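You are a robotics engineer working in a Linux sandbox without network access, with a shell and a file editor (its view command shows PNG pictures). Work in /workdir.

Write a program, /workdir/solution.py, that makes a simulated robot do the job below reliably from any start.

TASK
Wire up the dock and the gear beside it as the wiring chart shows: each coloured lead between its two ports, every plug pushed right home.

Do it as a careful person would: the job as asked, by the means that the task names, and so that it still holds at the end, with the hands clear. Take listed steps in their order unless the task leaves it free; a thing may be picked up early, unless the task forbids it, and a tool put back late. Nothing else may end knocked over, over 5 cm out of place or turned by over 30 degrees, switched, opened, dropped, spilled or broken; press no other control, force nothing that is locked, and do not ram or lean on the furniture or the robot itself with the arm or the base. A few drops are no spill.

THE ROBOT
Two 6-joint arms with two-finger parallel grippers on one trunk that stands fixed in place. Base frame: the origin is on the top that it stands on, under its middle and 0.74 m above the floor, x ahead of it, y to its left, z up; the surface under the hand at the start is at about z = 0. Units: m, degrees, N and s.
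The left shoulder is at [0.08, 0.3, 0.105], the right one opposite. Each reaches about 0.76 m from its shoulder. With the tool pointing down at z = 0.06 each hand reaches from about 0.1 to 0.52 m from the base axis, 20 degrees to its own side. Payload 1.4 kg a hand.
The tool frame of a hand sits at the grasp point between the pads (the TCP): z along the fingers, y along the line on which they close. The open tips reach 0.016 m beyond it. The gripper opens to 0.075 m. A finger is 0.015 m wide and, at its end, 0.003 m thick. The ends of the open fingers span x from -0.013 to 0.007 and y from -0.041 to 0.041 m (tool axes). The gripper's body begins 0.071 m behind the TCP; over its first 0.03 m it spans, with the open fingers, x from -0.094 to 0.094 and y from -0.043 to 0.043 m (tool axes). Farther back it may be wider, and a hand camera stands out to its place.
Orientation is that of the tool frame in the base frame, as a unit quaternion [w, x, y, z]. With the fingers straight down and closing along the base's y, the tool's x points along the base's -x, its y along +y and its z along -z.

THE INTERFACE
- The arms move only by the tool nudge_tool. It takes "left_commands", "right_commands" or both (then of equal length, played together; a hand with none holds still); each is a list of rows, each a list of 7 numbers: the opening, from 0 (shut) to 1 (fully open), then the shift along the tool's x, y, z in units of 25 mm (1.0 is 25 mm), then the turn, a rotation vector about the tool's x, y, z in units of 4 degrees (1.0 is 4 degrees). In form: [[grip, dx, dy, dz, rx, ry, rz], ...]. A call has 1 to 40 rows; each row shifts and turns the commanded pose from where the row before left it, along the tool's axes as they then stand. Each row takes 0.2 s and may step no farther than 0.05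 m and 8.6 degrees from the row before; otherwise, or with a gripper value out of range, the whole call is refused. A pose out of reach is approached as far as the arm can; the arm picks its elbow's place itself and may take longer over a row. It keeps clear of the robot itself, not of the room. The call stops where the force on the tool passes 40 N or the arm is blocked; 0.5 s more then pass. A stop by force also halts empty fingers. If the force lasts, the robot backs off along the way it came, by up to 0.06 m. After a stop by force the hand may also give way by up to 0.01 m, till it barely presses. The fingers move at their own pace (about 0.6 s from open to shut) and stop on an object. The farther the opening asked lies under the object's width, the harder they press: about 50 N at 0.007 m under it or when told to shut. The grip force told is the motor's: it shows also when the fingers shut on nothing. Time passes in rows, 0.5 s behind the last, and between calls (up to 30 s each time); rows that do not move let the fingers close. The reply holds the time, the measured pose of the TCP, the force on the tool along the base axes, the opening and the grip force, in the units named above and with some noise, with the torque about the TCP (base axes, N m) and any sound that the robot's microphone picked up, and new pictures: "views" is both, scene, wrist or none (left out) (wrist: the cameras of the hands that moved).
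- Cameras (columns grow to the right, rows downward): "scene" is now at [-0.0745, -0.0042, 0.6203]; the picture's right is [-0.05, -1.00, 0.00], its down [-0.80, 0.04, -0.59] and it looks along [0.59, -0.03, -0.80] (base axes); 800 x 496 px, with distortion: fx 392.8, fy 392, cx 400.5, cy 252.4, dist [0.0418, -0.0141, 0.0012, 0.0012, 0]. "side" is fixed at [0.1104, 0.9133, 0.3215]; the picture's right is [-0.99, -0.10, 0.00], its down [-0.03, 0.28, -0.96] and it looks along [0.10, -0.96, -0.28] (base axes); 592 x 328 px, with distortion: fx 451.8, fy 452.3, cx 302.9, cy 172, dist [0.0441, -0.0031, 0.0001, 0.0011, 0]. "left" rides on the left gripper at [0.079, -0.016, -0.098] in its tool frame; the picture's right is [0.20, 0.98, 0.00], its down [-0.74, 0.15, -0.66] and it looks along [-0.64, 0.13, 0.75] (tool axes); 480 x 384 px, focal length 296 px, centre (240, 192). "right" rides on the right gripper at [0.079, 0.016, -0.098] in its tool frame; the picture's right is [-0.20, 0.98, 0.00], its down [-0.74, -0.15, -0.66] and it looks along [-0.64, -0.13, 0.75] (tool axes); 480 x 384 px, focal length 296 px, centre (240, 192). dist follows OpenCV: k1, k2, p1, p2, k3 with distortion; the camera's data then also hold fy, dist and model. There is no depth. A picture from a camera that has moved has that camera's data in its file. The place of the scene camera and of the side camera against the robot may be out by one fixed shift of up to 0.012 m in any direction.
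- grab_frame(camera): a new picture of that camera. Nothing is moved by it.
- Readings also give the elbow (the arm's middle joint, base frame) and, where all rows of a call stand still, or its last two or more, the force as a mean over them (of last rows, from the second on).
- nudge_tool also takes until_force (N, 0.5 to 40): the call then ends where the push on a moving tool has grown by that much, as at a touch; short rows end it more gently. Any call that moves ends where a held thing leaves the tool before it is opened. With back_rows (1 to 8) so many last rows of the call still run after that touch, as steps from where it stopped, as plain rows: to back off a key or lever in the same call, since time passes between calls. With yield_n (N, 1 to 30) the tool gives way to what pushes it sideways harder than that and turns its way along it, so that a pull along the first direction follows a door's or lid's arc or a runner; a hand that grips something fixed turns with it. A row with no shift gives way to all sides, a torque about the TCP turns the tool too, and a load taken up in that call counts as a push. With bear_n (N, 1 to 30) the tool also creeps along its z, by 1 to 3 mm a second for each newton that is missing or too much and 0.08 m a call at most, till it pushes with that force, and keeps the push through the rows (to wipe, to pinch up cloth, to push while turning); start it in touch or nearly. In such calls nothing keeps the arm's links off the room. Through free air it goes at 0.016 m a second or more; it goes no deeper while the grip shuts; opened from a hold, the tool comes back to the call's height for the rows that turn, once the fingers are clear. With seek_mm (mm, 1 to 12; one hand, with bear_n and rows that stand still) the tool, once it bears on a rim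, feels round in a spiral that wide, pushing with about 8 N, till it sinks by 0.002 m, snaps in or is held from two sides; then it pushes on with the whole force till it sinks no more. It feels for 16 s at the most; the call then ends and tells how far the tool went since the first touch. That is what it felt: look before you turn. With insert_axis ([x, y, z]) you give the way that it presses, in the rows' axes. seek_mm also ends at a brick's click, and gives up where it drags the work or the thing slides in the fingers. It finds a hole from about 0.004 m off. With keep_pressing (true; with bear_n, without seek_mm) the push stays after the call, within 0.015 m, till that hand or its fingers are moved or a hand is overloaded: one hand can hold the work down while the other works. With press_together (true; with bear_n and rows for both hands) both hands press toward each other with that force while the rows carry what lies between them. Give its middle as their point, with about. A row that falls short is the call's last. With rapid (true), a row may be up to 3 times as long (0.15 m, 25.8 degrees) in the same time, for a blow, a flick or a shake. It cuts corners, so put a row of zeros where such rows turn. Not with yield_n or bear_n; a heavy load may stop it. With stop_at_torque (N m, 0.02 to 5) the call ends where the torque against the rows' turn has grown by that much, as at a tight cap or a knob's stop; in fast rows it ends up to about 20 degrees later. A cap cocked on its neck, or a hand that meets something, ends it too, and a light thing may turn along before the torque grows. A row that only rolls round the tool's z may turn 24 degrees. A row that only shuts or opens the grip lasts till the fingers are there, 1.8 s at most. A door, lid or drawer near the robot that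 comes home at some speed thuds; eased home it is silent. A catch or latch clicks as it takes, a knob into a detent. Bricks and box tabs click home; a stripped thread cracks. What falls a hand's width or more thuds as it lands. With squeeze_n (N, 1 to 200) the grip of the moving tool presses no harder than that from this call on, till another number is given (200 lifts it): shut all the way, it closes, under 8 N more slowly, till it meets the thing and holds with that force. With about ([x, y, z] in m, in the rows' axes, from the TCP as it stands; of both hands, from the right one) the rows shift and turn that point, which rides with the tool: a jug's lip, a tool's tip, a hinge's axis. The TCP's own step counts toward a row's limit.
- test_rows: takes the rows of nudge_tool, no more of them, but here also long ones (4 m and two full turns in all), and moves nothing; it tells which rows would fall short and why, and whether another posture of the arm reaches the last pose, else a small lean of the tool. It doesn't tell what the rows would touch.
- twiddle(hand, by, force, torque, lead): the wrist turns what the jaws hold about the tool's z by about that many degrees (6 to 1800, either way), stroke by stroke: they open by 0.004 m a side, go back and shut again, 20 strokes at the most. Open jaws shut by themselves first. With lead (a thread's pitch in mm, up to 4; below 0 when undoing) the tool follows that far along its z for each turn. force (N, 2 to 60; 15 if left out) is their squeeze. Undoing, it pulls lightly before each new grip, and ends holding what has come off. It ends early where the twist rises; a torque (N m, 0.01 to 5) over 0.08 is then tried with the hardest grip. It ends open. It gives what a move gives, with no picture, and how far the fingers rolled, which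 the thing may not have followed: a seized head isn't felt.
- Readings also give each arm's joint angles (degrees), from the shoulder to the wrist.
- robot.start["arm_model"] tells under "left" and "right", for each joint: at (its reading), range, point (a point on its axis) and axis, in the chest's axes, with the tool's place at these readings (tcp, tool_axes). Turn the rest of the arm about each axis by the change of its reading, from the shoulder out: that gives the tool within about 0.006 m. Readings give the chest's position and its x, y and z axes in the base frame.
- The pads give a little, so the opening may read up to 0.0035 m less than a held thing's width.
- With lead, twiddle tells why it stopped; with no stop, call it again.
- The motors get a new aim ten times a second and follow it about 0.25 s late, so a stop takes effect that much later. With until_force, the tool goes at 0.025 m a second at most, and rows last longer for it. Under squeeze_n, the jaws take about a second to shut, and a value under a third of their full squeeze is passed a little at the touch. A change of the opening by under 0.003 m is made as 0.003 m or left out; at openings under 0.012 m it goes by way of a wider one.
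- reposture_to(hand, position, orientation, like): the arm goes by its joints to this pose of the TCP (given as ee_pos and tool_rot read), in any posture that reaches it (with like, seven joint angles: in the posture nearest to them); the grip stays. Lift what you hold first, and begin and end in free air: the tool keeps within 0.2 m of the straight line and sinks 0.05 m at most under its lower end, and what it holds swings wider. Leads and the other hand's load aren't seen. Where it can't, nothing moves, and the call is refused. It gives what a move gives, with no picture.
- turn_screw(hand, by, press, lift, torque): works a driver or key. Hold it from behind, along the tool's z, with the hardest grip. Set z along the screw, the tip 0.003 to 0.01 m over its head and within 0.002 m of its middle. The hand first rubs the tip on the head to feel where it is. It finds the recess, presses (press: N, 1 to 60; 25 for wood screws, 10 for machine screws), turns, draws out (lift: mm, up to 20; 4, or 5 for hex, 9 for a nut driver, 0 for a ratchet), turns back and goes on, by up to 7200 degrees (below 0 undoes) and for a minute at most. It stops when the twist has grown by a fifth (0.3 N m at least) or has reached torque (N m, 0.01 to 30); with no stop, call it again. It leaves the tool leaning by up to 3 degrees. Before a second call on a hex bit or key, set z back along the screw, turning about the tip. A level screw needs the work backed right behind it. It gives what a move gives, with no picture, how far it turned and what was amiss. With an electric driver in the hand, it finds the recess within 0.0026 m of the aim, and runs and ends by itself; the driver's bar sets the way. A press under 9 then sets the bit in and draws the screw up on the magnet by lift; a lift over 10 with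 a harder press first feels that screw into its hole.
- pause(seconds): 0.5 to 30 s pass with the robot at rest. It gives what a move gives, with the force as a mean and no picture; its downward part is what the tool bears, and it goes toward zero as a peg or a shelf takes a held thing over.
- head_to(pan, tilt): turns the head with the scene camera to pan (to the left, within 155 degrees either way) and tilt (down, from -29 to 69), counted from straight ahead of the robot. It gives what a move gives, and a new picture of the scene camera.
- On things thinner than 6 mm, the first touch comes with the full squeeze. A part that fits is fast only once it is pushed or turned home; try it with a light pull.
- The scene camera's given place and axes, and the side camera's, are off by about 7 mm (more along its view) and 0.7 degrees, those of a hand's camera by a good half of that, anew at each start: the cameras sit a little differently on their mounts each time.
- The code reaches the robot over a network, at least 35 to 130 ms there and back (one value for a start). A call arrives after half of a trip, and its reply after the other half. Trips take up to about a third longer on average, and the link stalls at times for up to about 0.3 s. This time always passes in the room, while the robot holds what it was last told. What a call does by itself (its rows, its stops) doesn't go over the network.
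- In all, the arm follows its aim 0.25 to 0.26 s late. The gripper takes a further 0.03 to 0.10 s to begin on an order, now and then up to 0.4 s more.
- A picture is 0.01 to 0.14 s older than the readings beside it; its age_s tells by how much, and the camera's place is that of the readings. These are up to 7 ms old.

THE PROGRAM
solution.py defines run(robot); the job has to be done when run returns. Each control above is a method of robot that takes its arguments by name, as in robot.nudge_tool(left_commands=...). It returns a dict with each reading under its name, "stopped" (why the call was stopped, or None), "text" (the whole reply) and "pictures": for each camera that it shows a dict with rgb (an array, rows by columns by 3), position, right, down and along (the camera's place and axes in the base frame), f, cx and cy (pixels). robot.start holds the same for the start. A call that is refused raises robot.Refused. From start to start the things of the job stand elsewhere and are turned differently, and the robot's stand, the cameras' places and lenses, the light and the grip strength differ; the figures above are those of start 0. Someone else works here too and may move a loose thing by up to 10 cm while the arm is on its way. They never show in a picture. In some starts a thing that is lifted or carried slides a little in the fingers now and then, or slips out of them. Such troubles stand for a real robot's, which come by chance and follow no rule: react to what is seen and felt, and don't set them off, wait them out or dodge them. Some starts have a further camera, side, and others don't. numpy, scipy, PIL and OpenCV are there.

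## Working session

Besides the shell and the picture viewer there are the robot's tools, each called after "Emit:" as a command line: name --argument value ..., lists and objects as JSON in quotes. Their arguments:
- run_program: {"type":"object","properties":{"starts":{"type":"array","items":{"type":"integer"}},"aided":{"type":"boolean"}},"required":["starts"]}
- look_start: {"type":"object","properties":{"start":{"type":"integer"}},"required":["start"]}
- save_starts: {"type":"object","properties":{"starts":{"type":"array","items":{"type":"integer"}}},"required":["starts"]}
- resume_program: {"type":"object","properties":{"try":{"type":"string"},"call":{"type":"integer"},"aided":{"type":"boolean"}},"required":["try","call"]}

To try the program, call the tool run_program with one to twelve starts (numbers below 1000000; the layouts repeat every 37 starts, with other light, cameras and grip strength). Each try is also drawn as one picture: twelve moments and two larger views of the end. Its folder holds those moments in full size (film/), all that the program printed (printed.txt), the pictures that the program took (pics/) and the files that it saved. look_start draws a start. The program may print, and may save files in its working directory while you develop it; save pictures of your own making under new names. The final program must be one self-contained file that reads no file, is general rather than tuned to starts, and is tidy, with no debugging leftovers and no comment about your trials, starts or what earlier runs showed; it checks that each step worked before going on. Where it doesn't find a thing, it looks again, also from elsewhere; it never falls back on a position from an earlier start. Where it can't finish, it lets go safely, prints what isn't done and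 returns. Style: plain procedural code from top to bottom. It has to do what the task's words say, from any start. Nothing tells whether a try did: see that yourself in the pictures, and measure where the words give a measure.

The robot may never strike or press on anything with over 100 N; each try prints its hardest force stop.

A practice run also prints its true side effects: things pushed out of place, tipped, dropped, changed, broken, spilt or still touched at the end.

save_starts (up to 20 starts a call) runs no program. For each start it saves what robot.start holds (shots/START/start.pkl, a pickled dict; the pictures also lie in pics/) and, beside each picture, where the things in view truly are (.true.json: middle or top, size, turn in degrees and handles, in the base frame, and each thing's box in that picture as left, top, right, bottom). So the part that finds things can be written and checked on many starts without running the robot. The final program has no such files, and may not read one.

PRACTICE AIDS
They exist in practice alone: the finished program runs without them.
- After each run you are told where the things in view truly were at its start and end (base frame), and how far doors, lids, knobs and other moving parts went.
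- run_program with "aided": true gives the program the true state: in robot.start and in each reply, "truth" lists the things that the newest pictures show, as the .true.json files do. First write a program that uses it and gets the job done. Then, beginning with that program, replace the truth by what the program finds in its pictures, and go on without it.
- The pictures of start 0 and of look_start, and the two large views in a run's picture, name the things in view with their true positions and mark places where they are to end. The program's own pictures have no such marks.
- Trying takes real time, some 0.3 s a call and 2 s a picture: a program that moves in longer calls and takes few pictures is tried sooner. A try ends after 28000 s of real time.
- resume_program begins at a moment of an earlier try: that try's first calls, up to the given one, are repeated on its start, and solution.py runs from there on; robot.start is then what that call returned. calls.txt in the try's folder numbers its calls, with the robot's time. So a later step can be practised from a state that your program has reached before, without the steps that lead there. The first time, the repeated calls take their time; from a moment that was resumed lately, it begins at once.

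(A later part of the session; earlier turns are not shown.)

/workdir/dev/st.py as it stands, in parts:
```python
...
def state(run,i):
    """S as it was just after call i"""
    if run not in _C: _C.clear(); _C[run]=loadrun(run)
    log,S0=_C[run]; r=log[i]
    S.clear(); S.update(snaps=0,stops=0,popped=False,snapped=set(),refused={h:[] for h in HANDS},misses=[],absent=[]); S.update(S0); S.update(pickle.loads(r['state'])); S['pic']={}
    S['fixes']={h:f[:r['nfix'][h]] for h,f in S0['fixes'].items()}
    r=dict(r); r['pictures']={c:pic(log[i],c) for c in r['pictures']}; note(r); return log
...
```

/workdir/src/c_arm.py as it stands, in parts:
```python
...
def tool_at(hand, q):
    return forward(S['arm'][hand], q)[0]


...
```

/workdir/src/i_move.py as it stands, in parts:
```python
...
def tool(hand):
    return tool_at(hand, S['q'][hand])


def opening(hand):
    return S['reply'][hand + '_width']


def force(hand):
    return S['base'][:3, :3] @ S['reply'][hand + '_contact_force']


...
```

```bash
cd /workdir; cat src/j_find.py src/i_move.py
```

```text
# ---------------------------------------------------------------- finding the loose plugs

def solid_mask(pic, C, hands):
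    """The pixels that show the devices, the plugs that are in, the wall, the robot's pole and feet, or these arms."""
    plugged = [[-.04, PORTS[n][3] - .009, .022, 0, PORTS[n][3] + .009, .038] for n in S['home']]
    mask, outlines = np.zeros(pic['rgb'].shape[:2], np.uint8), []
    for box in np.r_[BOXES[:8].clip([-1, -1, 0] * 2), np.reshape(plugged, (-1, 6))]:
        for share in np.arange(4) / 4:
            low, size = box[:3], box[3:] - box[:3]
            corners = low + ((CORNERS + 1) / [2, 8, 2] + [0, share, 0]) * np.minimum(size, [.15, 1, 1])
            if ((corners - C[:3, 3]) @ C[:3, 2]).min() > .01:
                outlines.append(project(pic, C, corners))
    balls = [(c, r - .008) for c, r in zip(*fixed_balls())]
    for hand in hands:
        balls += [(c, max(r - .01, .012)) for c, r in zip(*arm_balls(hand, S['q'][hand], opening(hand)))]
    for side in (-.3, .3):
        plate = apply(S['base'], CORNERS * [.045, .11, 0] + [.06, side, 0])
        if ((plate - C[:3, 3]) @ C[:3, 2]).min() > .01:
            outlines.append(project(pic, C, plate))
    for centre, radius in balls:
        if (centre - C[:3, 3]) @ C[:3, 2] > radius + .02:
            outlines.append(project(pic, C, centre + radius * GLOBE))
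    for points in outlines:
        cv2.fillConvexPoly(mask, cv2.convexHull(np.int32(np.clip(points, -4000, 4000))), 1)
    return mask > 0


def make_view(pic, C, hidden, low, high, cell):
    """A picture with its camera's pose, and for each cell of a map of the desk from low to high the pixel that shows it."""
    xs, ys = np.arange(low[0], high[0], cell), np.arange(low[1], high[1], cell)
    points = np.dstack([*np.meshgrid(xs, ys, indexing='ij'), np.full((len(xs), len(ys)), .006)])
    pixels = np.float32(project(pic, C, points).reshape(len(xs), len(ys), 2))
    pixels[((points - C[:3, 3]) @ C[:3, 2] < .03) | (points[..., 1] < WALL_Y)] = -9
    desk = (points[..., 0] < .005) | (points[..., 1] > DEVICES['speaker'][0]) | (points[..., 1] < DEVICES['power unit'][1])
    return dict(pic=pic, C=C, hidden=hidden, low=np.array(low), cell=cell, pixels=pixels,
                seen=cv2.remap(np.float32(~hidden), pixels, None, cv2.INTER_NEAREST) * desk)


def desk_map(view, colour):
    return cv2.remap(colour_maps(view['pic'])[colour], view['pixels'], None, cv2.INTER_LINEAR)


def plug_template(size, angle, smear, cell, half):
    """Weights that reward the colour on a plug that lies at this angle, and punish it around the plug."""
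    length, width, height = size[:3]
    ends = np.array([[1, 1], [1, -1], [-1, 1], [-1, -1]])

    def drawn(*parts):
        mask = np.zeros((2 * half + 1,) * 2, np.uint8)
        for points, high in parts:
            points = np.array(points) @ about(2, angle)[:2, :2].T
            points = np.r_[points + smear * high / 2, points - smear * high / 2][:, ::-1] / cell + half
            cv2.fillConvexPoly(mask, cv2.convexHull(np.int32(points * 16)), 1, cv2.LINE_8, 4)
        return mask
    rear = -length / 2
    body = drawn((ends * [length / 2 - .002, width / 2 - .002], height * .8))
    relief = drawn(([[rear, .003], [rear, -.003], [rear - .01, .0012], [rear - .01, -.0012]], .004)) & ~body
    ring = drawn((ends * [length / 2 + .008, width / 2 + .005], height)) & ~drawn(
        (ends * [length / 2 + .001, width / 2 + .0005], height), (ends * [.01, .005] + [rear - .008, 0], .008))
    front = drawn((ends * [.004, .004] + [length / 2 + .006, 0], 0)) & ring
    return np.float32(.75 * body / body.sum() + .25 * relief / max(relief.sum(), 1) - .8 * ring / ring.sum() - .2 * front / max(front.sum(), 1))


def lying(place, angle, size, roll=0):
    """The pose of a plug that lies on the desk with the middle of its body at this place."""
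    height = ROUNDING + np.abs(about(0, roll)[2, 1:]) @ (np.array(size[1:3]) / 2 - ROUNDING)
    return frame([place[0], place[1], height], about(2, angle) @ about(0, roll)) @ frame([size[0] / 2, 0, 0])


def roll_of(P):
    return np.degrees(np.arctan2(P[2, 1], P[2, 2]))


def middle(P):
    return apply(P, [-.014, 0, 0])


def trace_cord(view, colour, P, steps=20):
    """Points along the cord from the plug on, 8 mm apart, and how clearly a thin line of its colour shows at each."""
    shown, at, angle, points, marks = colour_maps(view['pic'])[colour], apply(P, [-.038, 0, 0])[:2], np.radians(heading(-P[:, 0])), [], []
    for _ in range(steps):
        angles = angle + np.radians(np.arange(-40, 41, 5))
        ways = np.c_[np.cos(angles), np.sin(angles)]
        spots = at + ways[:, None, None] * np.array([.004, .008, .012, .016])[:, None, None] + (ways @ [[0, 1], [-1, 0]])[:, None, None] * np.c_[[0, -.007, .007]]
        pixels = project(view['pic'], view['C'], np.insert(spots, 2, .003, axis=3))
        seen = cv2.remap(shown, np.float32(pixels)[None], None, cv2.INTER_LINEAR).reshape(len(angles), 4, 3).mean(1)
        ridge = seen[:, 0] - .5 * seen[:, 1:].mean(1) - .5 * seen[:, 1:].max(1)
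        best = np.argmax(ridge - .25 * (angles - angle) ** 2)
        at, angle = at + .008 * ways[best], angles[best]
        points.append(at)
        marks.append(ridge[best])
    return np.array(points), np.array(marks)


def find_plugs(view, colour, most=8):
    """The plugs of this colour that lie in the view, the surest first."""
    size, cell, C = plug_size(colour), view['cell'], view['C']
    half, reach = round(.036 / cell), round(.008 / cell)
    shown = np.pad(desk_map(view, colour), half + reach)
    blobs, found = cv2.GaussianBlur(shown, (0, 0), .004 / cell), []
    blobs = (blobs - np.maximum(0, 2 * cv2.GaussianBlur(shown, (0, 0), .014 / cell) - .7))[half + reach:-half - reach, half + reach:-half - reach]
    blobs *= view['seen']
    hidden = view['hidden'] | (cv2.blur(np.max([colour_maps(view['pic'])[c] for c in COLOURS if c not in (colour, 'black')], 0), (3, 3)) > .5)
    for _ in range(most):
        _, peak, _, (j, i) = cv2.minMaxLoc(blobs)
        if peak < .35:
            break
        cv2.circle(blobs, (j, i), round(.014 / cell), 0, -1)
        place = view['low'] + np.array([i, j]) * cell
        smear, best = (place - C[:2, 3]) / (C[2, 3] - .006), (-1,)
        for angle in range(0, 360, 15):
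            scores = cv2.matchTemplate(shown[i:i + 2 * (half + reach) + 1, j:j + 2 * (half + reach) + 1], plug_template(size, angle, smear, cell, half), cv2.TM_CCORR)
            _, score, _, at = cv2.minMaxLoc(scores)
            best = max(best, (score, angle, at))
        if best[0] > .35:
            P = lying(place + (np.array(best[2][::-1]) - reach) * cell, best[1], size)
            fit = fit_plug(view['pic'], C, colour, P, (.005, .005, 0, 0, 0, .2), hidden)
            if fit:
                cord, marks = trace_cord(view, colour, fit['P'])
                sure = best[0] - 1.5 * fit['miss'] + .4 * min(marks[:6].mean(), .6) - .5 * max(0, .8 - fit['share'])
                found.append(dict(colour=colour, P=fit['P'], sure=sure, cord=cord, marks=marks, view=view, hidden=hidden))
    found = sorted([plug for plug in found if plug['sure'] > .35], key=lambda plug: -plug['sure'])
    return [plug for n, plug in enumerate(found) if all(np.linalg.norm(middle(plug['P']) - middle(other['P'])) > .014 for other in found[:n])]


def rolled_pose(plug, held):
    """How a plug lies that its twisted cord may have rolled, given the wrong width that a grip on it has read."""
    view, P, size = plug['view'], plug['P'], plug_size(plug['colour'])
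    edgewise, poses = abs(held + .001 - size[2]) < .001, [(np.inf, P)]
    for roll in (0, 30, -30, 45) + (-45, 60, -60) * (size[1] > size[2]) + (90,) * int(edgewise):
        fit = fit_plug(view['pic'], view['C'], plug['colour'], lying(middle(P), heading(P[:, 0]), size, roll), (.005, .005, 0, 0, 0, .2), plug['hidden'])
        poses += [(fit['miss'] * (1 if roll else 1.2 if edgewise else .85), fit['P'])] if fit else []
    return min(poses, key=lambda pose: pose[0])[1]


def covered(view, points, colours):
    """How surely each of these places shows a lead of one of the colours."""
    pixels = project(view['pic'], view['C'], points)
    return np.max([sample(colour_maps(view['pic'])[colour], pixels) for colour in colours], 0) * ~sample(view['hidden'], pixels)


def crossings(plug):
    """How far behind the body's front other leads lie on the plug or on the first part of its cord, as a list of distances."""
    P, size = plug['P'], plug_size(plug['colour'])
    backs, others = np.arange(-size[3], .1, .0005), [colour for colour in COLOURS if colour != plug['colour']]
    spine = np.r_[apply(P, [[size[3], 0, 0], [-size[0] - RELIEF[0], 0, 0]])[:, :2], plug['cord']]
    marks = np.r_[-size[3], size[0] + RELIEF[0] + .008 * np.arange(len(spine) - 1)]
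    heights = np.interp(backs, [-size[3], 0, size[0], size[0] + RELIEF[0], .06], [.009, size[2], size[2], .008, .004])
    points = np.c_[np.interp(backs, marks, spine[:, 0]), np.interp(backs, marks, spine[:, 1]), heights]
    over_tip = covered(plug['view'], points, [colour for colour in others if colour != 'black'])
    on_top = np.where(backs < .002, over_tip, covered(plug['view'], points, others)) > .6
    return backs[1:-1][on_top[2:] & on_top[1:-1] & on_top[:-2]]


def crowding(plug):
    """The area, in square millimetres, of cords and other plugs that lie where the fingers come down beside the plug."""
    view, P, size = plug['view'], plug['P'], plug_size(plug['colour'])
    points = apply(P, [(x, side * (size[1] / 2 + y), .003 - size[2] / 2) for x in np.arange(-.028, -.006, .001)
                       for y in np.arange(.001, .009, .001) for side in (1, -1)])
    body, relief, scale = plug_distances(view['pic'], view['C'], P, size, project(view['pic'], view['C'], points))
    outside = np.minimum(body, relief) > .002 * scale + 1
    others = covered(view, points, [colour for colour in COLOURS if colour not in (plug['colour'], 'black')])
    return int((np.maximum(others, covered(view, points, [plug['colour'], 'black']) * outside) > .65).sum())


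def read_chart(pic, C):
    """The two ports of each colour, from the twelve wires that leave the chart's drawing of the devices; None if they aren't clearly seen."""
    ys, readings = np.arange(.21, -.31, -.001), []
    for z in np.arange(.175, .235, .003):
        pixels = project(pic, C, np.c_[np.full(len(ys), .19 + .3 * (z - .1)), ys, np.full(len(ys), z)])
        line = cv2.blur(cv2.remap(pic['rgb'], np.float32(pixels)[None], None, cv2.INTER_LINEAR).astype(np.float32), (3, 1))
        ink = 1 - line[0] / (cv2.morphologyEx(line, cv2.MORPH_CLOSE, np.ones((1, 19)))[0] + 1)
        depth = ink.max(1)
        wires = np.flatnonzero((depth == cv2.dilate(depth[None], np.ones((1, 15)))[0]) & (depth > .22))
        wires = wires[(np.diff(wires, prepend=3) > 7) & (wires < len(ys) - 10)]
        for first in range(len(wires) - len(PORTS) + 1):
            unlike = cdist(ink[wires[first:first + len(PORTS)]], np.repeat(INKS, 2, 0), 'cosine')
            ports, ends = linear_sum_assignment(unlike)
            pairs = np.sort(np.argsort(ends).reshape(-1, 2)).tolist()
            if unlike[ports, ends].max() < .04 and all(PORTS[a][2] == PORTS[b][2] for a, b in pairs):
                readings.append(pairs)
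    best = max(readings, key=readings.count, default=None)
    return dict(zip(COLOURS, best)) if readings.count(best) >= max(3, .7 * len(readings)) else None


# ---------------------------------------------------------------- moving
# S['q'] holds the joints as they read, S['aim'] the joints as they were last commanded.

STIFFNESS = np.array([250., 400., 300., 13., 9., 9.])  # N m per radian
GIVE = .0001  # how far the arm bends, unseen by its motors, in m per N
OPEN = .075


def note(reply):
    S['reply'] = reply
    S['pic'].update(reply['pictures'])
    heard = ' '.join(line for line in reply['text'].split('\n') if line.startswith('heard'))
    S['snaps'] += heard.count('snap') + heard.count('click')
    S['stops'] += bool(reply['stopped'])
    if 'pop' in heard:
        S['popped'], S['snapped'] = True, set()
    for hand in HANDS:
        S['q'][hand] = joints_read(reply, hand)
    return reply


def tool(hand):
    return tool_at(hand, S['q'][hand])


def opening(hand):
    return S['reply'][hand + '_width']


def force(hand):
    return S['base'][:3, :3] @ S['reply'][hand + '_contact_force']


def row_between(A, B, grip):
    d = inv(A) @ B
    return [float(v) for v in (grip, *d[:3, 3] / .025, *np.degrees(turn_of(d[:3, :3])) / 4)]


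def follow(hand, joints, width=None, step=.04, hold=0, look=False, **options):
    """Moves through these joint readings, evenly in the joints from one to the next; true if nothing stopped it."""
    grip = S['grip'][hand] = S['grip'][hand] if width is None else min(1., width / OPEN)
    q, rows = S['aim'][hand], []
    for goal in joints:
        count, excess = 0, 2
        while excess > 1:
            count = int(count * excess) + 1
            poses = [forward(S['told'][hand], q + (goal - q) * s)[0] for s in np.linspace(0, 1, count + 1)]
            part = [row_between(A, B, grip) for A, B in zip(poses, poses[1:])]
            excess = max(max(np.linalg.norm(r[1:4]) * .025 / step, np.linalg.norm(r[4:]) * 4 / 8) for r in part)
        rows, q = rows + part, goal
    rows += [[float(grip), 0, 0, 0, 0, 0, 0]] * max(hold, 2 * look)
    S['aim'][hand] = q
    while rows:
        part, rows = rows[:40], rows[40:]
        reply = note(S['robot'].nudge_tool(**{hand + '_commands': part}, views='wrist' if look and not rows else 'none', **options))
        if 'out of reach' in reply['text']:
            S['refused'][hand].append(q)
        if reply['stopped'] or 'out of reach' in reply['text']:
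            S['aim'][hand] = S['q'][hand]
            return False
    return True


def robot_allows(hand, q):
    """False if the robot has refused to go to these joints, or says that it would: it keeps its hands well off its feet."""
    if any(np.abs(q - other).max() < .06 for other in S['refused'][hand]):
        return False
    if np.linalg.norm(arm_balls(hand, q, OPEN, False)[0][:-10, :2] - S['arm'][hand]['points'][0, :2], axis=1).min() > .135:
        return True
    high = np.r_[q[0], np.radians([10, 90, 80]), q[4:]]
    poses = [forward(S['told'][hand], joints)[0] for joints in np.r_[np.linspace(S['aim'][hand], high, 5), np.linspace(high, q, 4)[1:]]]
    rows = [row_between(A, B, .5) for A, B in zip(poses, poses[1:])]
    try:
        return f'{len(rows)} (row' not in S['robot'].test_rows(**{hand + '_commands': rows})['text']
    except S['robot'].Refused:
        return True


def line_joints(hand, A, B, q):
    """Joint readings along the straight way from A to B, or None if a part of it is out of reach."""
    d, joints = gap(A, B), []
    count = int(max(np.linalg.norm(d[:3]) / .035, np.linalg.norm(d[3:]) / .13)) + 1
    for s in np.linspace(0, 1, count + 1)[1:]:
        q = joints_for(hand, moved(A, d * s), q, 0)
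        if q is None:
            return None
        joints.append(q)
    return joints


def slide(hand, T, **options):
    """Moves the tool straight to T."""
    joints = line_joints(hand, tool_at(hand, S['aim'][hand]), T, S['aim'][hand])
    return joints is not None and follow(hand, joints, **options)


def creep(hand, T, **options):
    """A short step to T that carries on the last move, and allows for the lag of the joints after that."""
    q = joints_for(hand, T, S['q'][hand], 0)
    return q is not None and np.linalg.norm(force(hand)) < 14 and follow(hand, [q + np.clip(S['aim'][hand] - S['q'][hand], -.02, .02)], **options)


def travel(hand, q, width=None, **options):
    """Goes to the joints q on a way that is clear."""
    way = None if q is None else find_way(hand, S['aim'][hand], q, max(opening(hand), width or 0))
    return way is not None and follow(hand, way, width, **options)


def anchor(hand):
    """Repeats the commanded pose as an absolute order, so that it is known exactly."""
    T = forward(S['told'][hand], S['aim'][hand])[0]
    v = turn_of(T[:3, :3])
    angle = np.linalg.norm(v)
    try:
        note(S['robot'].reposture_to(hand=hand, position=T[:3, 3].tolist(), like=np.degrees(np.insert(S['aim'][hand], 2, 0)).tolist(),
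                                     orientation=np.r_[np.cos(angle / 2), v / angle * np.sin(angle / 2)].tolist()))
    except S['robot'].Refused:
        pass


def begin(robot):
    start = robot.start
    S.update(robot=robot, base=np.eye(4), arm={}, cal={}, mount={}, tips={}, pic={}, q={}, load={}, grip=dict.fromkeys(HANDS, 1.))
    S.update(home=set(), snapped=set(), redone=set(), seat={}, snaps=0, stops=0, popped=False)
    S['told'] = {hand: load_arm(start, hand) for hand in HANDS}
    S['told mount'] = {hand: inv(pose_read(start, hand)) @ camera_read(start['pictures'][hand]) for hand in HANDS}
    S['fixes'], S['touches'], S['refused'] = ({hand: [] for hand in HANDS} for _ in range(3))
    S['tip sightings'] = {hand: ([], []) for hand in HANDS}
    note(start)
    S['aim'] = dict(S['q'])


def place_row(row):
    S['base'] = inv(frame([row[0], row[1], 0], rot([0, 0, row[2]])))
    for hand in HANDS:
        use_calibration(hand, np.zeros(len(CAL_SPREAD)))
```

```bash
cd /workdir; ./an 53_111 | cut -c1-260 | head -50; cat dev/q15.py; cat dev/two.py
```

```text
== 053_start111 plain 8
65 red(-28,-26,116) Lr66 PASS- t014 DRAG(-70,-82,42) Lr75(-93,-77,103)c19 t168 inr7T@100p1
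304 yellow(-222,0,120) Lr305c0x3 t019 DRAG(-182,-46,125) Lr314(-185,-42,133)c0x78x82 t151 inr8F@321p0 Lr333(-142,-256,6)c2 t132 Lr340(-142,-244,-4)c6 ROLL30.0 t127 Lr348(-140,-236,-9)c20 ROLL90.0 t132 PASS(-136,-298,-10) Lr359(-141,-272,-20)c5x64 DRAG- t000 R-
409 yellow(-91,-268,-2) Lr414-
417 yellow(14,-53,2) Ll421-
426 yellow(15,-52,1) Ll431-
434 blue(-216,271,99) Ll435 t170 NOSNAP469[4,0,-1] anewT inl3T@483p2 ?3=1.2 ?3=1.1 NOSNAP505[10,2,-0] anewF PRESS3
585 green(-140,277,119) Ll586 t110 R110 NOFEEL607 inl0F@608p0 Ll620(-132,392,54)c5 t108 NOSNAP670[8,-1,4] anewT inl0T@683p5
689 yellow(-92,-272,-9) Ll691-
696 yellow(11,-55,2) Ll700-
705 None t000 t000 DRAG(-147,-51,100)
725 FOLLOW yellow(-147,-51,100) Lr727-
730 None
783 SEARCH None ?8=inf
804 None t000 t000 DRAG(-154,-52,95)
824 FOLLOW yellow(-154,-52,95) Lr827(-121,-250,-15) t132 Lr834(-123,-250,-27) ROLL0.0 DRAG- t132 Lr841(-124,-247,-27) ROLL60.0 t132 PASS(-160,-196,0) Lr852-
857 yellow(-180,-229,-45) Ll859-
864 yellow(-177,-227,-44) Lr866-
871 None t034 DRAG(-159,-172,-94)
883 FOLLOW yellow(-159,-172,-94) Ll887-
892 yellow(-145,-136,-61) Lr897-
900 yellow(-144,-175,-34) Ll902-
907 yellow(-140,-173,-34) Lr910 t132 Lr917 ROLL90.0 t132 PASS(-112,-218,0) Lr929(-115,-222,-11) t132 Lr937(-118,-219,-14) ROLL0.0 DRAG- t132 Lr945(-118,-219,-15) ROLL90.0 t132 PASS(-113,-212,24) Lr955(-132,-222,-16)c15 t132 Lr962(-134,-221,-18)c9 ROLL0.0 DRAG-
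973 yellow(-139,-225,-18) Ll977-
982 yellow(-138,-225,-18) Lr983c5 t132 Lr990c11 ROLL90.0 t132 PASS(-212,-229,-30) Lr1000(-208,-226,-39) t132 Lr1008(-207,-224,-41) ROLL90.0 t132 PASS(-76,-256,-2) Lr1018(-108,-246,-14) t132 Lr1025(-110,-247,-17)c0x59x63 ROLL90.0 DRAG- t132 PASS(-100,-212,0) Lr
1048 yellow(-108,-221,-16) Ll1052-
1055 yellow(-106,-219,-15) Lr1059 t132 Lr1067 ROLL90.0 t132 PASS(-192,-212,0) Lr1077(-197,-215,-42) t132 Lr1085(-195,-214,-46) ROLL90.0 t132 PASS(-80,-261,-6) Lr1096(-126,-250,-30) t132 Lr1103(-127,-250,-35)c1 ROLL90.0 t132 PASS(-168,-194,0) Lr1114(-174,-208,-
1123 yellow(-178,-210,-41) Ll1127-
1130 None
1134 FOLLOW yellow(-12,-49,-2) Ll1138-
1143 None t000 t000 DRAG(-165,-203,-154)
1164 FOLLOW yellow(-165,-203,-154) Lr1166(-179,-207,-48) t132 Lr1173(-179,-208,-53) ROLL90.0 t132 PASS(-80,-260,0) Lr1183(-109,-249,-16)c0x79 t132 Lr1190(-111,-250,-21)c0x57 ROLL90.0 DRAG- t132 PASS(-80,-260,0) Lr1200(-82,-255,5) t132 Lr1208-
1211 None Ll1255-
1258 SEARCH None ?8=inf
1279 None t000 t000 DRAG(-105,-156,112)
1299 FOLLOW yellow(-105,-156,112) Lr1302(-109,-246,-25) t132 Lr1309(-111,-246,-24)c0x72x76 ROLL90.0 t132 PASS(-234,-233,-30) Lr1319(-233,-228,-46) t132 Lr1326(-232,-227,-48) ROLL90.0 t130 PASS(-70,-223,30) Lr1336(-88,-223,17) t132 Lr1344(-88,-224,17) ROLL90.0 
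1367 yellow(-73,-223,17) Ll1371-
1376 yellow(-75,-225,16) Lr1379-
1384 None t000 t000 DRAG(-45,-261,-58)
1404 FOLLOW yellow(-45,-261,-58) Ll1408-
1411 None t000 t000 DRAG(-52,-264,-62)
1429 FOLLOW yellow(-52,-264,-62) Lr1431-
1434 None
1480 SEARCH None ?8=inf
1499 None t029 DRAG(-103,-212,-48)
1511 FOLLOW yellow(-103,-212,-48) Ll1515-
1520 None DRAG- t019 DRAG(-163,-93,-101)
1537 FOLLOW yellow(-163,-93,-101) Ll1539-
1542 yellow(-108,-144,5) Lr1543c55x-12x-8x-4x0 t000 t024 DRAG(-149,-130,-17) Lr1559(-134,-161,-15)c2 t132 Lr1566(-137,-163,-18)c5 ROLL60.0 t132 PASS(-85,-223,19) Lr1576(-87,-227,3) t132 Lr1583(-89,-229,1) ROLL90.0 t132 PASS(-82,-310,0) Lr1593(-83,-302,-9) t132
exec(open('/workdir/dev/st.py').read())
run,h,a,b=sys.argv[1],sys.argv[2],int(sys.argv[3]),int(sys.argv[4])
for i in range(a,b+1):
    log=state(run,i); T=tool(h); A=tool_at(h,log[i]['aim'][h]); R=T[:3,:3]
    print(i,(T[:3,3]*1000).round(1),'aim',(A[:3,3]*1000).round(1),'tilt %.0f yaw %.0f'%(np.degrees(np.arcsin(-R[2,0])),np.degrees(np.arctan2(-R[0,1],R[1,1]))),'F',force(h).round(),'w %.1f'%(opening(h)*1000),'clear %.1f'%(1000*clearance(h,S['q'][h],opening(h),-.05,loaded=False)),log[i]['stopped'] or '', list(log[i]['pictures']))
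import sys; sys.path.insert(0,'/workdir/dev')
from rl import *
# cols scale run:idx ...
cols=int(sys.argv[1]); sc=float(sys.argv[2]); ims=[]; logs={}
for a in sys.argv[3:]:
    r,i=a.split(':'); i=int(i)
    if r not in logs: logs[r]=loadrun(r)[0]
    while not logs[r][i]['pictures']: i+=1
    im=up(pic(logs[r][i]))
    if im.shape[1]>500: im=im[60:444,160:640]
    ims.append(lab(cv2.resize(im,None,fx=sc,fy=sc,interpolation=cv2.INTER_CUBIC if sc>1 else cv2.INTER_AREA),f'{r}:{i}'))
mont(ims,cols,'/workdir/v/a.png')
```

```bash
cd /workdir; rm -f v/a.png; python3 dev/two.py 4 1 53_111:314 53_111:321 53_111:333 53_111:348 53_111:359 53_111:414 53_111:917 53_111:929 53_111:1000 53_111:1018 53_111:1077 53_111:1319; python3 dev/q15.py 53_111 r 314 360 2>&1 | head -5
```

```text
Traceback (most recent call last):
  File "/workdir/dev/q15.py", line 4, in <module>
    log=state(run,i); T=tool(h); A=tool_at(h,log[i]['aim'][h]); R=T[:3,:3]
                        ~~~~^^^
  File "<string>", line 647, in tool
```

View /workdir/v/a.png

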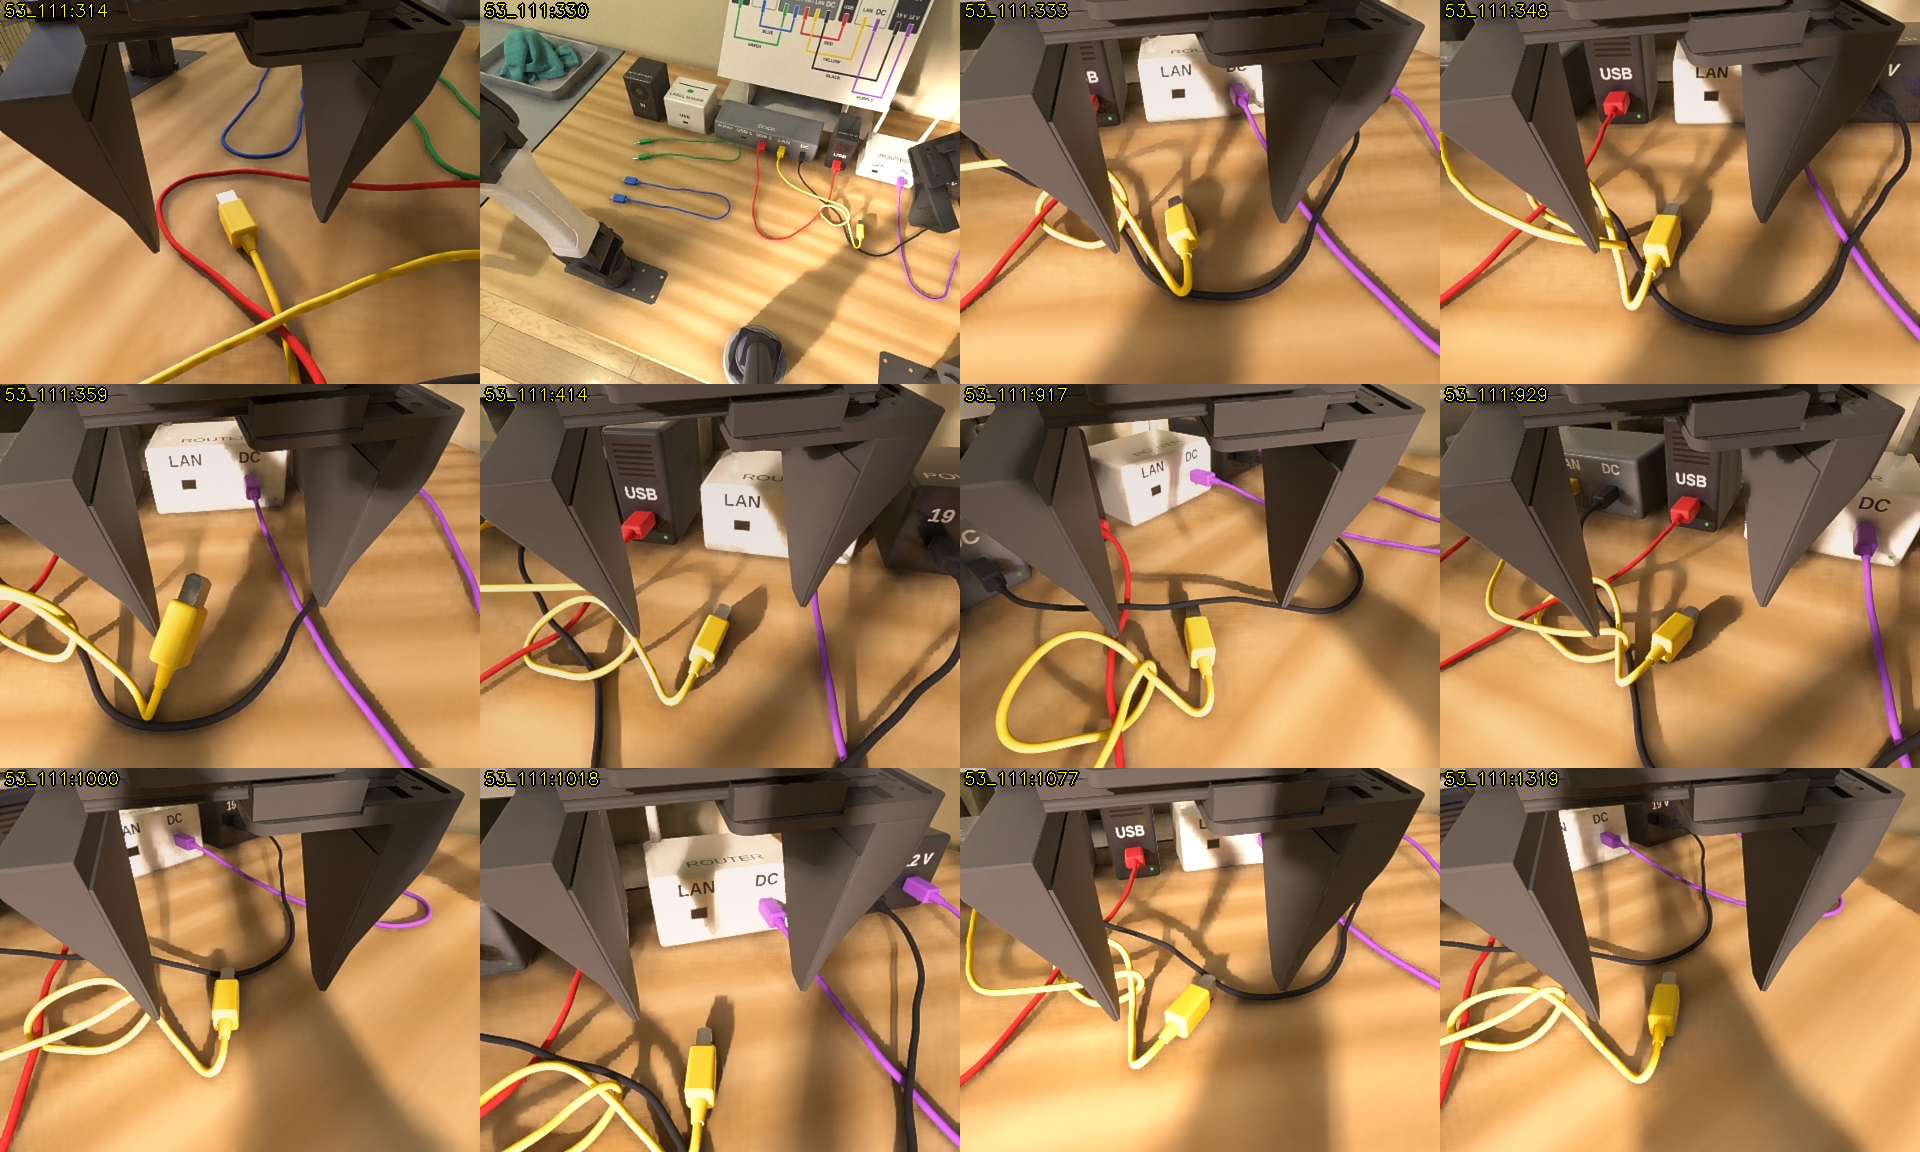

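```bash
cd /workdir; cat > dev/q17.py <<'E'
exec(open('/workdir/dev/st.py').read())
run,h,a,b=sys.argv[1],sys.argv[2],int(sys.argv[3]),int(sys.argv[4])
for i in range(a,b+1):
    log=state(run,i); T=tool(h); A=tool_at(h,log[i]['aim'][h]); R=T[:3,:3]
    print(i,(T[:3,3]*1000).round(1),'aim',(A[:3,3]*1000).round(1),'tilt %.0f yaw %.0f roll %.0f'%(np.degrees(np.arcsin(-R[2,0])),np.degrees(np.arctan2(-R[0,1],R[1,1])),np.degrees(np.arcsin(R[2,1]))),'F',force(h).round(),'w %.1f'%(opening(h)*1000),log[i]['stopped'] or '', list(log[i]['pictures']))
E
python3 dev/q17.py 53_111 right 917 929; python3 dev/q17.py 53_111 right 990 1018; ./an 53_126 | cut -c1-330 | head -14;  ./an 53_118 | cut -c1-330 | head -20
```

```text
917 [-164.2 -151.3   64.5] aim [-165.5 -151.3   66. ] tilt 11 yaw -37 roll -0 F [ 1.  0. -3.] w 74.9  ['right']
918 [-150.7 -165.    48.7] aim [-150.7 -162.3   47.7] tilt 6 yaw -42 roll -0 F [-1. -0.  2.] w 27.4  []
919 [-150.5 -163.2   25.2] aim [-150.7 -162.3   23.7] tilt 5 yaw -41 roll -0 F [-0. -1.  2.] w 27.4  []
920 [-151.4 -162.8   17.7] aim [-151.  -161.5   16.2] tilt 5 yaw -41 roll -0 F [-0. -1.  2.] w 27.4  []
921 [-151.1 -161.7   17.6] aim [-151.  -161.5   16.2] tilt 5 yaw -41 roll 0 F [2. 0. 4.] w 13.2  []
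922 [-147.8 -159.4   39.4] aim [-150.7 -162.3   42.7] tilt 5 yaw -41 roll 1 F [ 0.  1. -3.] w 13.2  []
923 [-129.9 -240.7   31.9] aim [-127.2 -238.1   35.1] tilt 1 yaw -4 roll 43 F [ 4.  1. -1.] w 13.2  []
924 [-129.  -226.2   23.1] aim [-127.2 -225.6   22.6] tilt 4 yaw 0 roll 45 F [ 1. -1.  2.] w 13.2  []
925 [-128.7 -225.1   23.8] aim [-127.2 -225.6   22.6] tilt 4 yaw 0 roll 45 F [-5. -1.  3.] w 26.9  []
926 [-124.8 -239.2   36.9] aim [-128.5 -240.1   38.8] tilt 4 yaw 0 roll 45 F [ 1.  1. -3.] w 27.1  []
927 [-145.4 -216.4   67.3] aim [-146.5 -218.    66. ] tilt 10 yaw 0 roll 1 F [-0.  0. -0.] w 74.9  ['right']
928 [-149.5 -227.6   65.7] aim [-149.  -226.3   66. ] tilt 10 yaw 14 roll -0 F [5. 3. 0.] w 74.9  ['right']
929 [-146.6 -233.8   66.4] aim [-145.3 -231.9   66. ] tilt 9 yaw 34 roll -0 F [-2. -0. -2.] w 74.9  ['right']
990 [-164.4 -210.9   67.3] aim [-165.4 -210.9   66. ] tilt 11 yaw -20 roll 1 F [-4. -3. -1.] w 74.6  ['right']
991 [-142.9 -218.4   47.1] aim [-146.1 -216.9   48.1] tilt -19 yaw -19 roll -0 F [-7. -3. -1.] w 26.9  []
992 [-145.9 -218.1   26.3] aim [-146.1 -216.9   24.1] tilt -20 yaw -19 roll -0 F [-0. -0.  2.] w 26.9  []
993 [-146.7 -217.4   18.4] aim [-146.5 -215.8   16. ] tilt -20 yaw -18 roll -0 F [-1. -0.  2.] w 26.9  []
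994 [-146.6 -217.1   18.1] aim [-146.5 -215.8   16. ] tilt -20 yaw -18 roll -0 F [-5. -1.  1.] w 13.2  []
995 [-142.7 -214.5   38.9] aim [-146.1 -216.9   43.1] tilt -19 yaw -18 roll 0 F [ 2.  0. -2.] w 13.2  []
996 [-235.2 -243.6   31.5] aim [-232.3 -241.    35.4] tilt -15 yaw -31 roll 42 F [ 3.  1. -1.] w 13.2  []
997 [-225.8 -232.    22.2] aim [-226.1 -230.2   22.9] tilt -14 yaw -30 roll 45 F [ 1. -2.  2.] w 13.2  []
998 [-224.9 -230.7   24.1] aim [-226.1 -230.2   22.9] tilt -14 yaw -30 roll 45 F [ 1. -1.  4.] w 26.9  []
999 [-228.6 -243.6   36.9] aim [-232.3 -243.8   38.8] tilt -13 yaw -30 roll 45 F [ 0.  2. -3.] w 27.1  []
1000 [-241.7 -210.8   49.7] aim [-241.8 -212.    50. ] tilt 10 yaw -29 roll 0 F [-3. -3. -2.] w 74.6  ['right']
1001 [-232.2 -208.9   47.2] aim [-229.6 -209.1   47.3] tilt 44 yaw -39 roll -1 F [-0. -1.  2.] w 26.9  []
1002 [-232.  -210.9   24.6] aim [-229.6 -209.1   23.2] tilt 44 yaw -40 roll -1 F [ 1. -1.  2.] w 26.9  []
1003 [-231.  -209.2   16.3] aim [-227.3 -207.4   15.9] tilt 45 yaw -40 roll -0 F [-0. -3.  1.] w 26.9  []
1004 [-230.6 -209.2   16.2] aim [-227.3 -207.4   15.9] tilt 45 yaw -40 roll -0 F [-0. -2.  2.] w 13.2  []
1005 [-230.5 -208.8   16. ] aim [-227.3 -207.4   15.9] tilt 45 yaw -40 roll -0 F [ 0. -3.  1.] w 27.1  []
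1006 [-229.2 -205.5   45. ] aim [-230.5 -208.7   46. ] tilt 45 yaw -40 roll 1 F [ 1. -0. -2.] w 27.1  []
1007 [-234.6 -206.2   51.2] aim [-235.  -204.6   50. ] tilt 10 yaw -40 roll -0 F [2. 3. 0.] w 74.9  ['right']
1008 [-238.8 -219.1   50.5] aim [-237.9 -217.1   50. ] tilt 10 yaw 0 roll -1 F [3. 3. 1.] w 74.9  ['right']
1009 [-222.1 -212.3   49.2] aim [-221.8 -213.    48.5] tilt 24 yaw -41 roll 0 F [-2. -4. -1.] w 27.4  []
1010 [-223.8 -214.5   27. ] aim [-221.8 -213.    24.5] tilt 25 yaw -42 roll -0 F [ 0. -2.  2.] w 27.4  []
1011 [-223.  -213.    17.2] aim [-219.9 -211.6   16.1] tilt 25 yaw -42 roll -0 F [ 0. -2.  1.] w 27.4  []
1012 [-222.4 -213.    17.4] aim [-219.9 -211.6   16.1] tilt 25 yaw -43 roll -0 F [1. 2. 4.] w 13.2  []
1013 [-220.4 -209.3   42.6] aim [-221.8 -213.    43.5] tilt 25 yaw -42 roll 1 F [ 1. -1. -2.] w 13.2  []
1014 [ -94.1 -230.3   33.4] aim [ -93.1 -235.2   35.7] tilt 19 yaw -5 roll -42 F [-4. -5.  0.] w 13.2  []
1015 [ -95.8 -248.    21.1] aim [ -93.6 -247.7   23.2] tilt 17 yaw -2 roll -45 F [ 3.  5. -2.] w 13.2  []
1016 [ -96.5 -251.7   24.7] aim [ -93.6 -247.7   23.2] tilt 16 yaw -2 roll -46 F [-2. -1.  2.] w 26.9  []
1017 [ -92.1 -234.8   39.1] aim [ -96.1 -236.7   39.1] tilt 17 yaw -2 roll -45 F [-2. -5.  0.] w 27.1  []
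1018 [-111.8 -257.    66.2] aim [-110.5 -255.2   66. ] tilt 10 yaw -3 roll -1 F [4. 2. 0.] w 74.9  ['right']
== 053_start126 plain 12
267 black(-124,-211,-4) Lr268c1x55 t023 DRAG(-244,-188,-10) Lr278(-204,-217,-53)c103x-9x45 t023 DRAG(-272,-98,-61) Lr288(-275,-137,-92) t120 PASS(-170,-426,-90) Lr298(-173,-427,-88) t117 inr10T@323p1
329 yellow(-220,-39,120) Lr330c0x13 t023 DRAG(-165,-83,141) Lr339(-154,-62,133)c0x77 t150 inr8F@346p0 Lr359-
436 green(-56,291,90) Ll437c0x65 t016 DRAG(-104,162,64) Ll446(-72,158,46)c1 t108 inl2T@473p1 ?2=1.0
526 None
531 None t016 POP543 DRAG(-174,-144,-64)
545 FOLLOW yellow(-174,-144,-64) Lr547(-249,-87,125)c8x62x66 DRAG- t152 R152 inr8T@584p1 ?6=inf ?6=inf NOSNAP624[9,1,-0] anewF PRESS10 ?6=inf NOSNAP659[10,-2,0] anewF PRESS7 ?6=inf
685 black(-172,-59,76) Lr686c57x85 t120 R000 Lr701c105x57 t023 POP707 DRAG(-208,-181,61) Lr711- ?4=1.1 ?4=1.0 NOSNAP742[11,3,-3] anewF PRESS4 ?4=4.9 ?4=4.1 POP764 NOSNAP764[-1,4,-10] anewF PRESS4 ?4=inf ?4=inf ?5=inf ?5=inf ?4=inf ?5=inf
830 yellow(-37,-102,32) Lr831 t131 Lr838 ROLL90.0 t131 PASS(-156,-50,0) Lr848(-168,-16,53) t131 Lr855(-169,-16,53) ROLL90.0 t131 PASS(-159,-42,34) Lr865(-149,-16,42) t131 Lr872(-149,-16,44) ROLL90.0 t131 PASS(-126,-48,0) Lr882(-131,-18,42) t131
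893 yellow(-133,-22,45) Ll896 t131 Ll903 ROLL90.0 t131 PASS(-166,-53,3) Ll913(-153,-26,23) t131 Ll920(-152,-25,26) ROLL90.0 t131 PASS(-167,-96,-60) Ll930(-161,-58,-7) t131 Ll937(-159,-57,-1) ROLL90.0 t131 PASS(-169,-15,36) Ll947(-158,-36,6) t131
958 yellow(-158,-40,11) Lr961 t131 Lr968 ROLL90.0 t131 PASS(-138,-7,30) Lr978(-140,-6,32) t131 Lr985(-141,-7,31) ROLL90.0 t131 PASS(-139,-6,33) Lr995(-134,-17,8) t131 Lr1002(-134,-18,7) ROLL90.0 t131 PASS(-203,-9,60) Lr1012(-206,-8,56) t131
1021 black(-125,-177,-9) Lr1022c82x28x32x36x40x85 t025 DRAG(-186,-240,52) Lr1031(-155,-249,4)c0x67x71 DRAG- t122 R122 NOSNAP1109[1,2,5] inr6F@1131p13
1178 yellow(-163,-62,15) t023 DRAG(-152,-247,-166)
1188 FOLLOW yellow(-152,-247,-166) Lr1190-
== 053_start118 plain 7
64 purple(-37,-221,102) Lr65 t120 R120 inr11F@79p0 Lr91(-109,-384,70) t120 R116 inr11T@123p1
129 purple(-139,-347,90) Lr130 t120 R120 BLOCK159 inr9T@161p1
209 black(-351,-154,122) Lr210 PASS- reach t- DRAG(-344,-160,124) Lr214(-345,-160,125) PASS- reach t- DRAG(-345,-160,125) Lr218(-345,-160,125) PASS- reach t- DRAG(-345,-160,125) Lr222(-345,-160,126) PASS- reach t- DRAG(-345,-160,126) Lr226(-345,-159,125) PASS- reach t- DRAG(-345,-159,125) Lr230(-345,-160,125) PASS- DRAG-
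235 black(-350,-152,122) t024 DRAG(-105,-304,-131)
249 FOLLOW black(-105,-304,-131) Lr251-
256 black(-360,-161,156) Ll259 PASS- DRAG-
264 yellow(-179,-51,130) Lr265c4 t130 Lr272c5 ROLL90.0 t130 PASS(-158,-273,-30) Lr283(-152,-226,1) t130 R132 Lr297(-155,-226,-16) ROLL90.0 t132 PASS(-157,-260,25) Lr308(-193,-234,58) t132 Lr315(-194,-235,58)c0x75x79x83 ROLL90.0 t132 PASS(-140,-292,0) Lr325(-155,-278,43)c0x66 t036 DRAG(-230,-350,43)
381 yellow(-233,-355,31) Lr382 t152 inr5F@389p0 Lr401(-157,-77,21)c5x86x90x94x98 t132 Lr409(-156,-78,20)c6x90x94x98 ROLL-60.0 t132 PASS(-112,-69,2) Lr419(-110,-88,-4) t132 Lr426(-110,-87,-3) ROLL90.0 t130 PASS(-207,-11,60) Lr437(-209,-71,54)c21 t136 R130 Lr450(-186,-81,42)c64 ROLL90.0 t130 PASS(-204,-14,41) Lr460(-193,-39,47)c34
479 yellow(-258,-83,55) Lr482 t132 R132 Lr496c89 ROLL90.0 t130 PASS(-150,-17,30) Lr506(-152,-38,33) t130 Lr513(-152,-38,31) ROLL90.0 t130 PASS(-149,-20,13) Lr523(-146,-45,30)c8 t128 Lr531(-144,-45,28)c6 ROLL90.0 t128 PASS(-116,-72,0) Lr541(-110,-68,8)c39 t132 R132
557 black(-376,-133,138) Ll561-
566 yellow(-119,-66,3) Ll569c3 t132 Ll576 ROLL90.0 t132 PASS(-137,-108,-36) Ll586(-131,-104,0)c37 t132 R132 Ll600(-126,-107,7)c26 ROLL90.0 t132 PASS(-141,-112,-60) Ll610(-145,-94,0)c31x93x97 t132 R132 Ll624(-129,-101,14)c37 ROLL90.0 t132 PASS(-135,-105,-25) Ll634(-139,-105,-3)c38 t132 R132
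650 yellow(-146,-98,0) Ll651c76x93x97 t132 R132 Ll665 ROLL90.0 t130 PASS(-121,-84,-60) Ll675(-119,-73,0)c43x86 t130 R132 Ll689(-110,-77,0)c67 ROLL-60.0 t132 PASS(-117,-63,39) Ll699(-103,-96,0)c11 t132 Ll706(-96,-101,2) ROLL90.0 t132 PASS(-112,-60,-90) Ll716(-114,-54,-10)c15x86x90 t132
727 yellow(-122,-57,-12) t022 DRAG(-143,-121,117)
739 FOLLOW yellow(-143,-121,117) Lr741(-59,-153,-9) t132 Lr748(-58,-154,-12) ROLL90.0 t132 PASS(-88,-27,29) Lr759(-73,-79,-26) t130 Lr766(-74,-80,-25) ROLL90.0 t132 PASS(-209,10,60) Lr777(-198,-45,38)c56 t128 R130 Lr790(-170,-57,27)c1x55 ROLL90.0 t020 DRAG(-203,-99,60) Lr799(-199,-113,24)c1 t132 R130
817 yellow(-206,-117,2) Ll818 t132 R130 Ll832 ROLL90.0 t132 PASS(-111,-82,-60) Ll842(-103,-71,5)c42 t132 R132 Ll856(-105,-76,10)c43 ROLL90.0 t132 PASS(-106,-76,-29) Ll866(-106,-72,-9)c51 t128 R132 Ll880(-107,-69,1)c49 ROLL-60.0 t132 PASS(-121,-112,-60) Ll890(-109,-100,-9)c30 t132 R132
908 red(-98,11,60) Lr911c0x-8 t016 DRAG(-98,-46,88) Lr920(-63,-51,44)c0x94x98 t166 inr7T@945p1
983 yellow(-179,-111,18) Ll984c0x68 DRAG- t130 R132 Ll998(-85,-110,-1) ROLL-60.0 t132 PASS(-197,-29,37) Ll1009(-183,-85,15)c0x61 DRAG- t132 R132 Ll1023(-106,-71,-1) ROLL90.0 t132 PASS(-131,-104,-60) Ll1033(-124,-92,-17) t130 Ll1040(-126,-96,-17) ROLL-60.0 t132 PASS(-137,-6,21) Ll1050(-128,-19,21)c84x58 t010 t012 DRAG(-128,-19,21
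1070 green(-38,254,92) Ll1073 t108 R110 inl2F@1087p0 Lr1100(-164,240,79) t108 inr2T@1124p1
1238 yellow(-137,-18,20) Lr1239c69x54 t020 DRAG(-144,-70,88) Lr1248(-130,-52,57)c101 t130 R130 Lr1262(-131,-59,47) ROLL90.0 t130 PASS(-212,-60,90) Lr1272(-218,-61,85)c14x74x78x82x86 t130 Lr1279(-213,-61,79)c2x74x78x82 ROLL90.0 t128 PASS(-202,-64,40) Lr1289(-193,-71,34)c71 t130 R132 Lr1302(-188,-69,24)c100 ROLL90.0 t132 PASS(-180
```

```bash
cd /workdir; rm -f v/a.png; python3 dev/two.py 4 1 53_126:831 53_126:848 53_126:865 53_126:913 53_126:930 53_126:978 53_118:265 53_118:283 53_118:382 53_118:419 53_118:506 53_118:759
```

```text
(no output)
```

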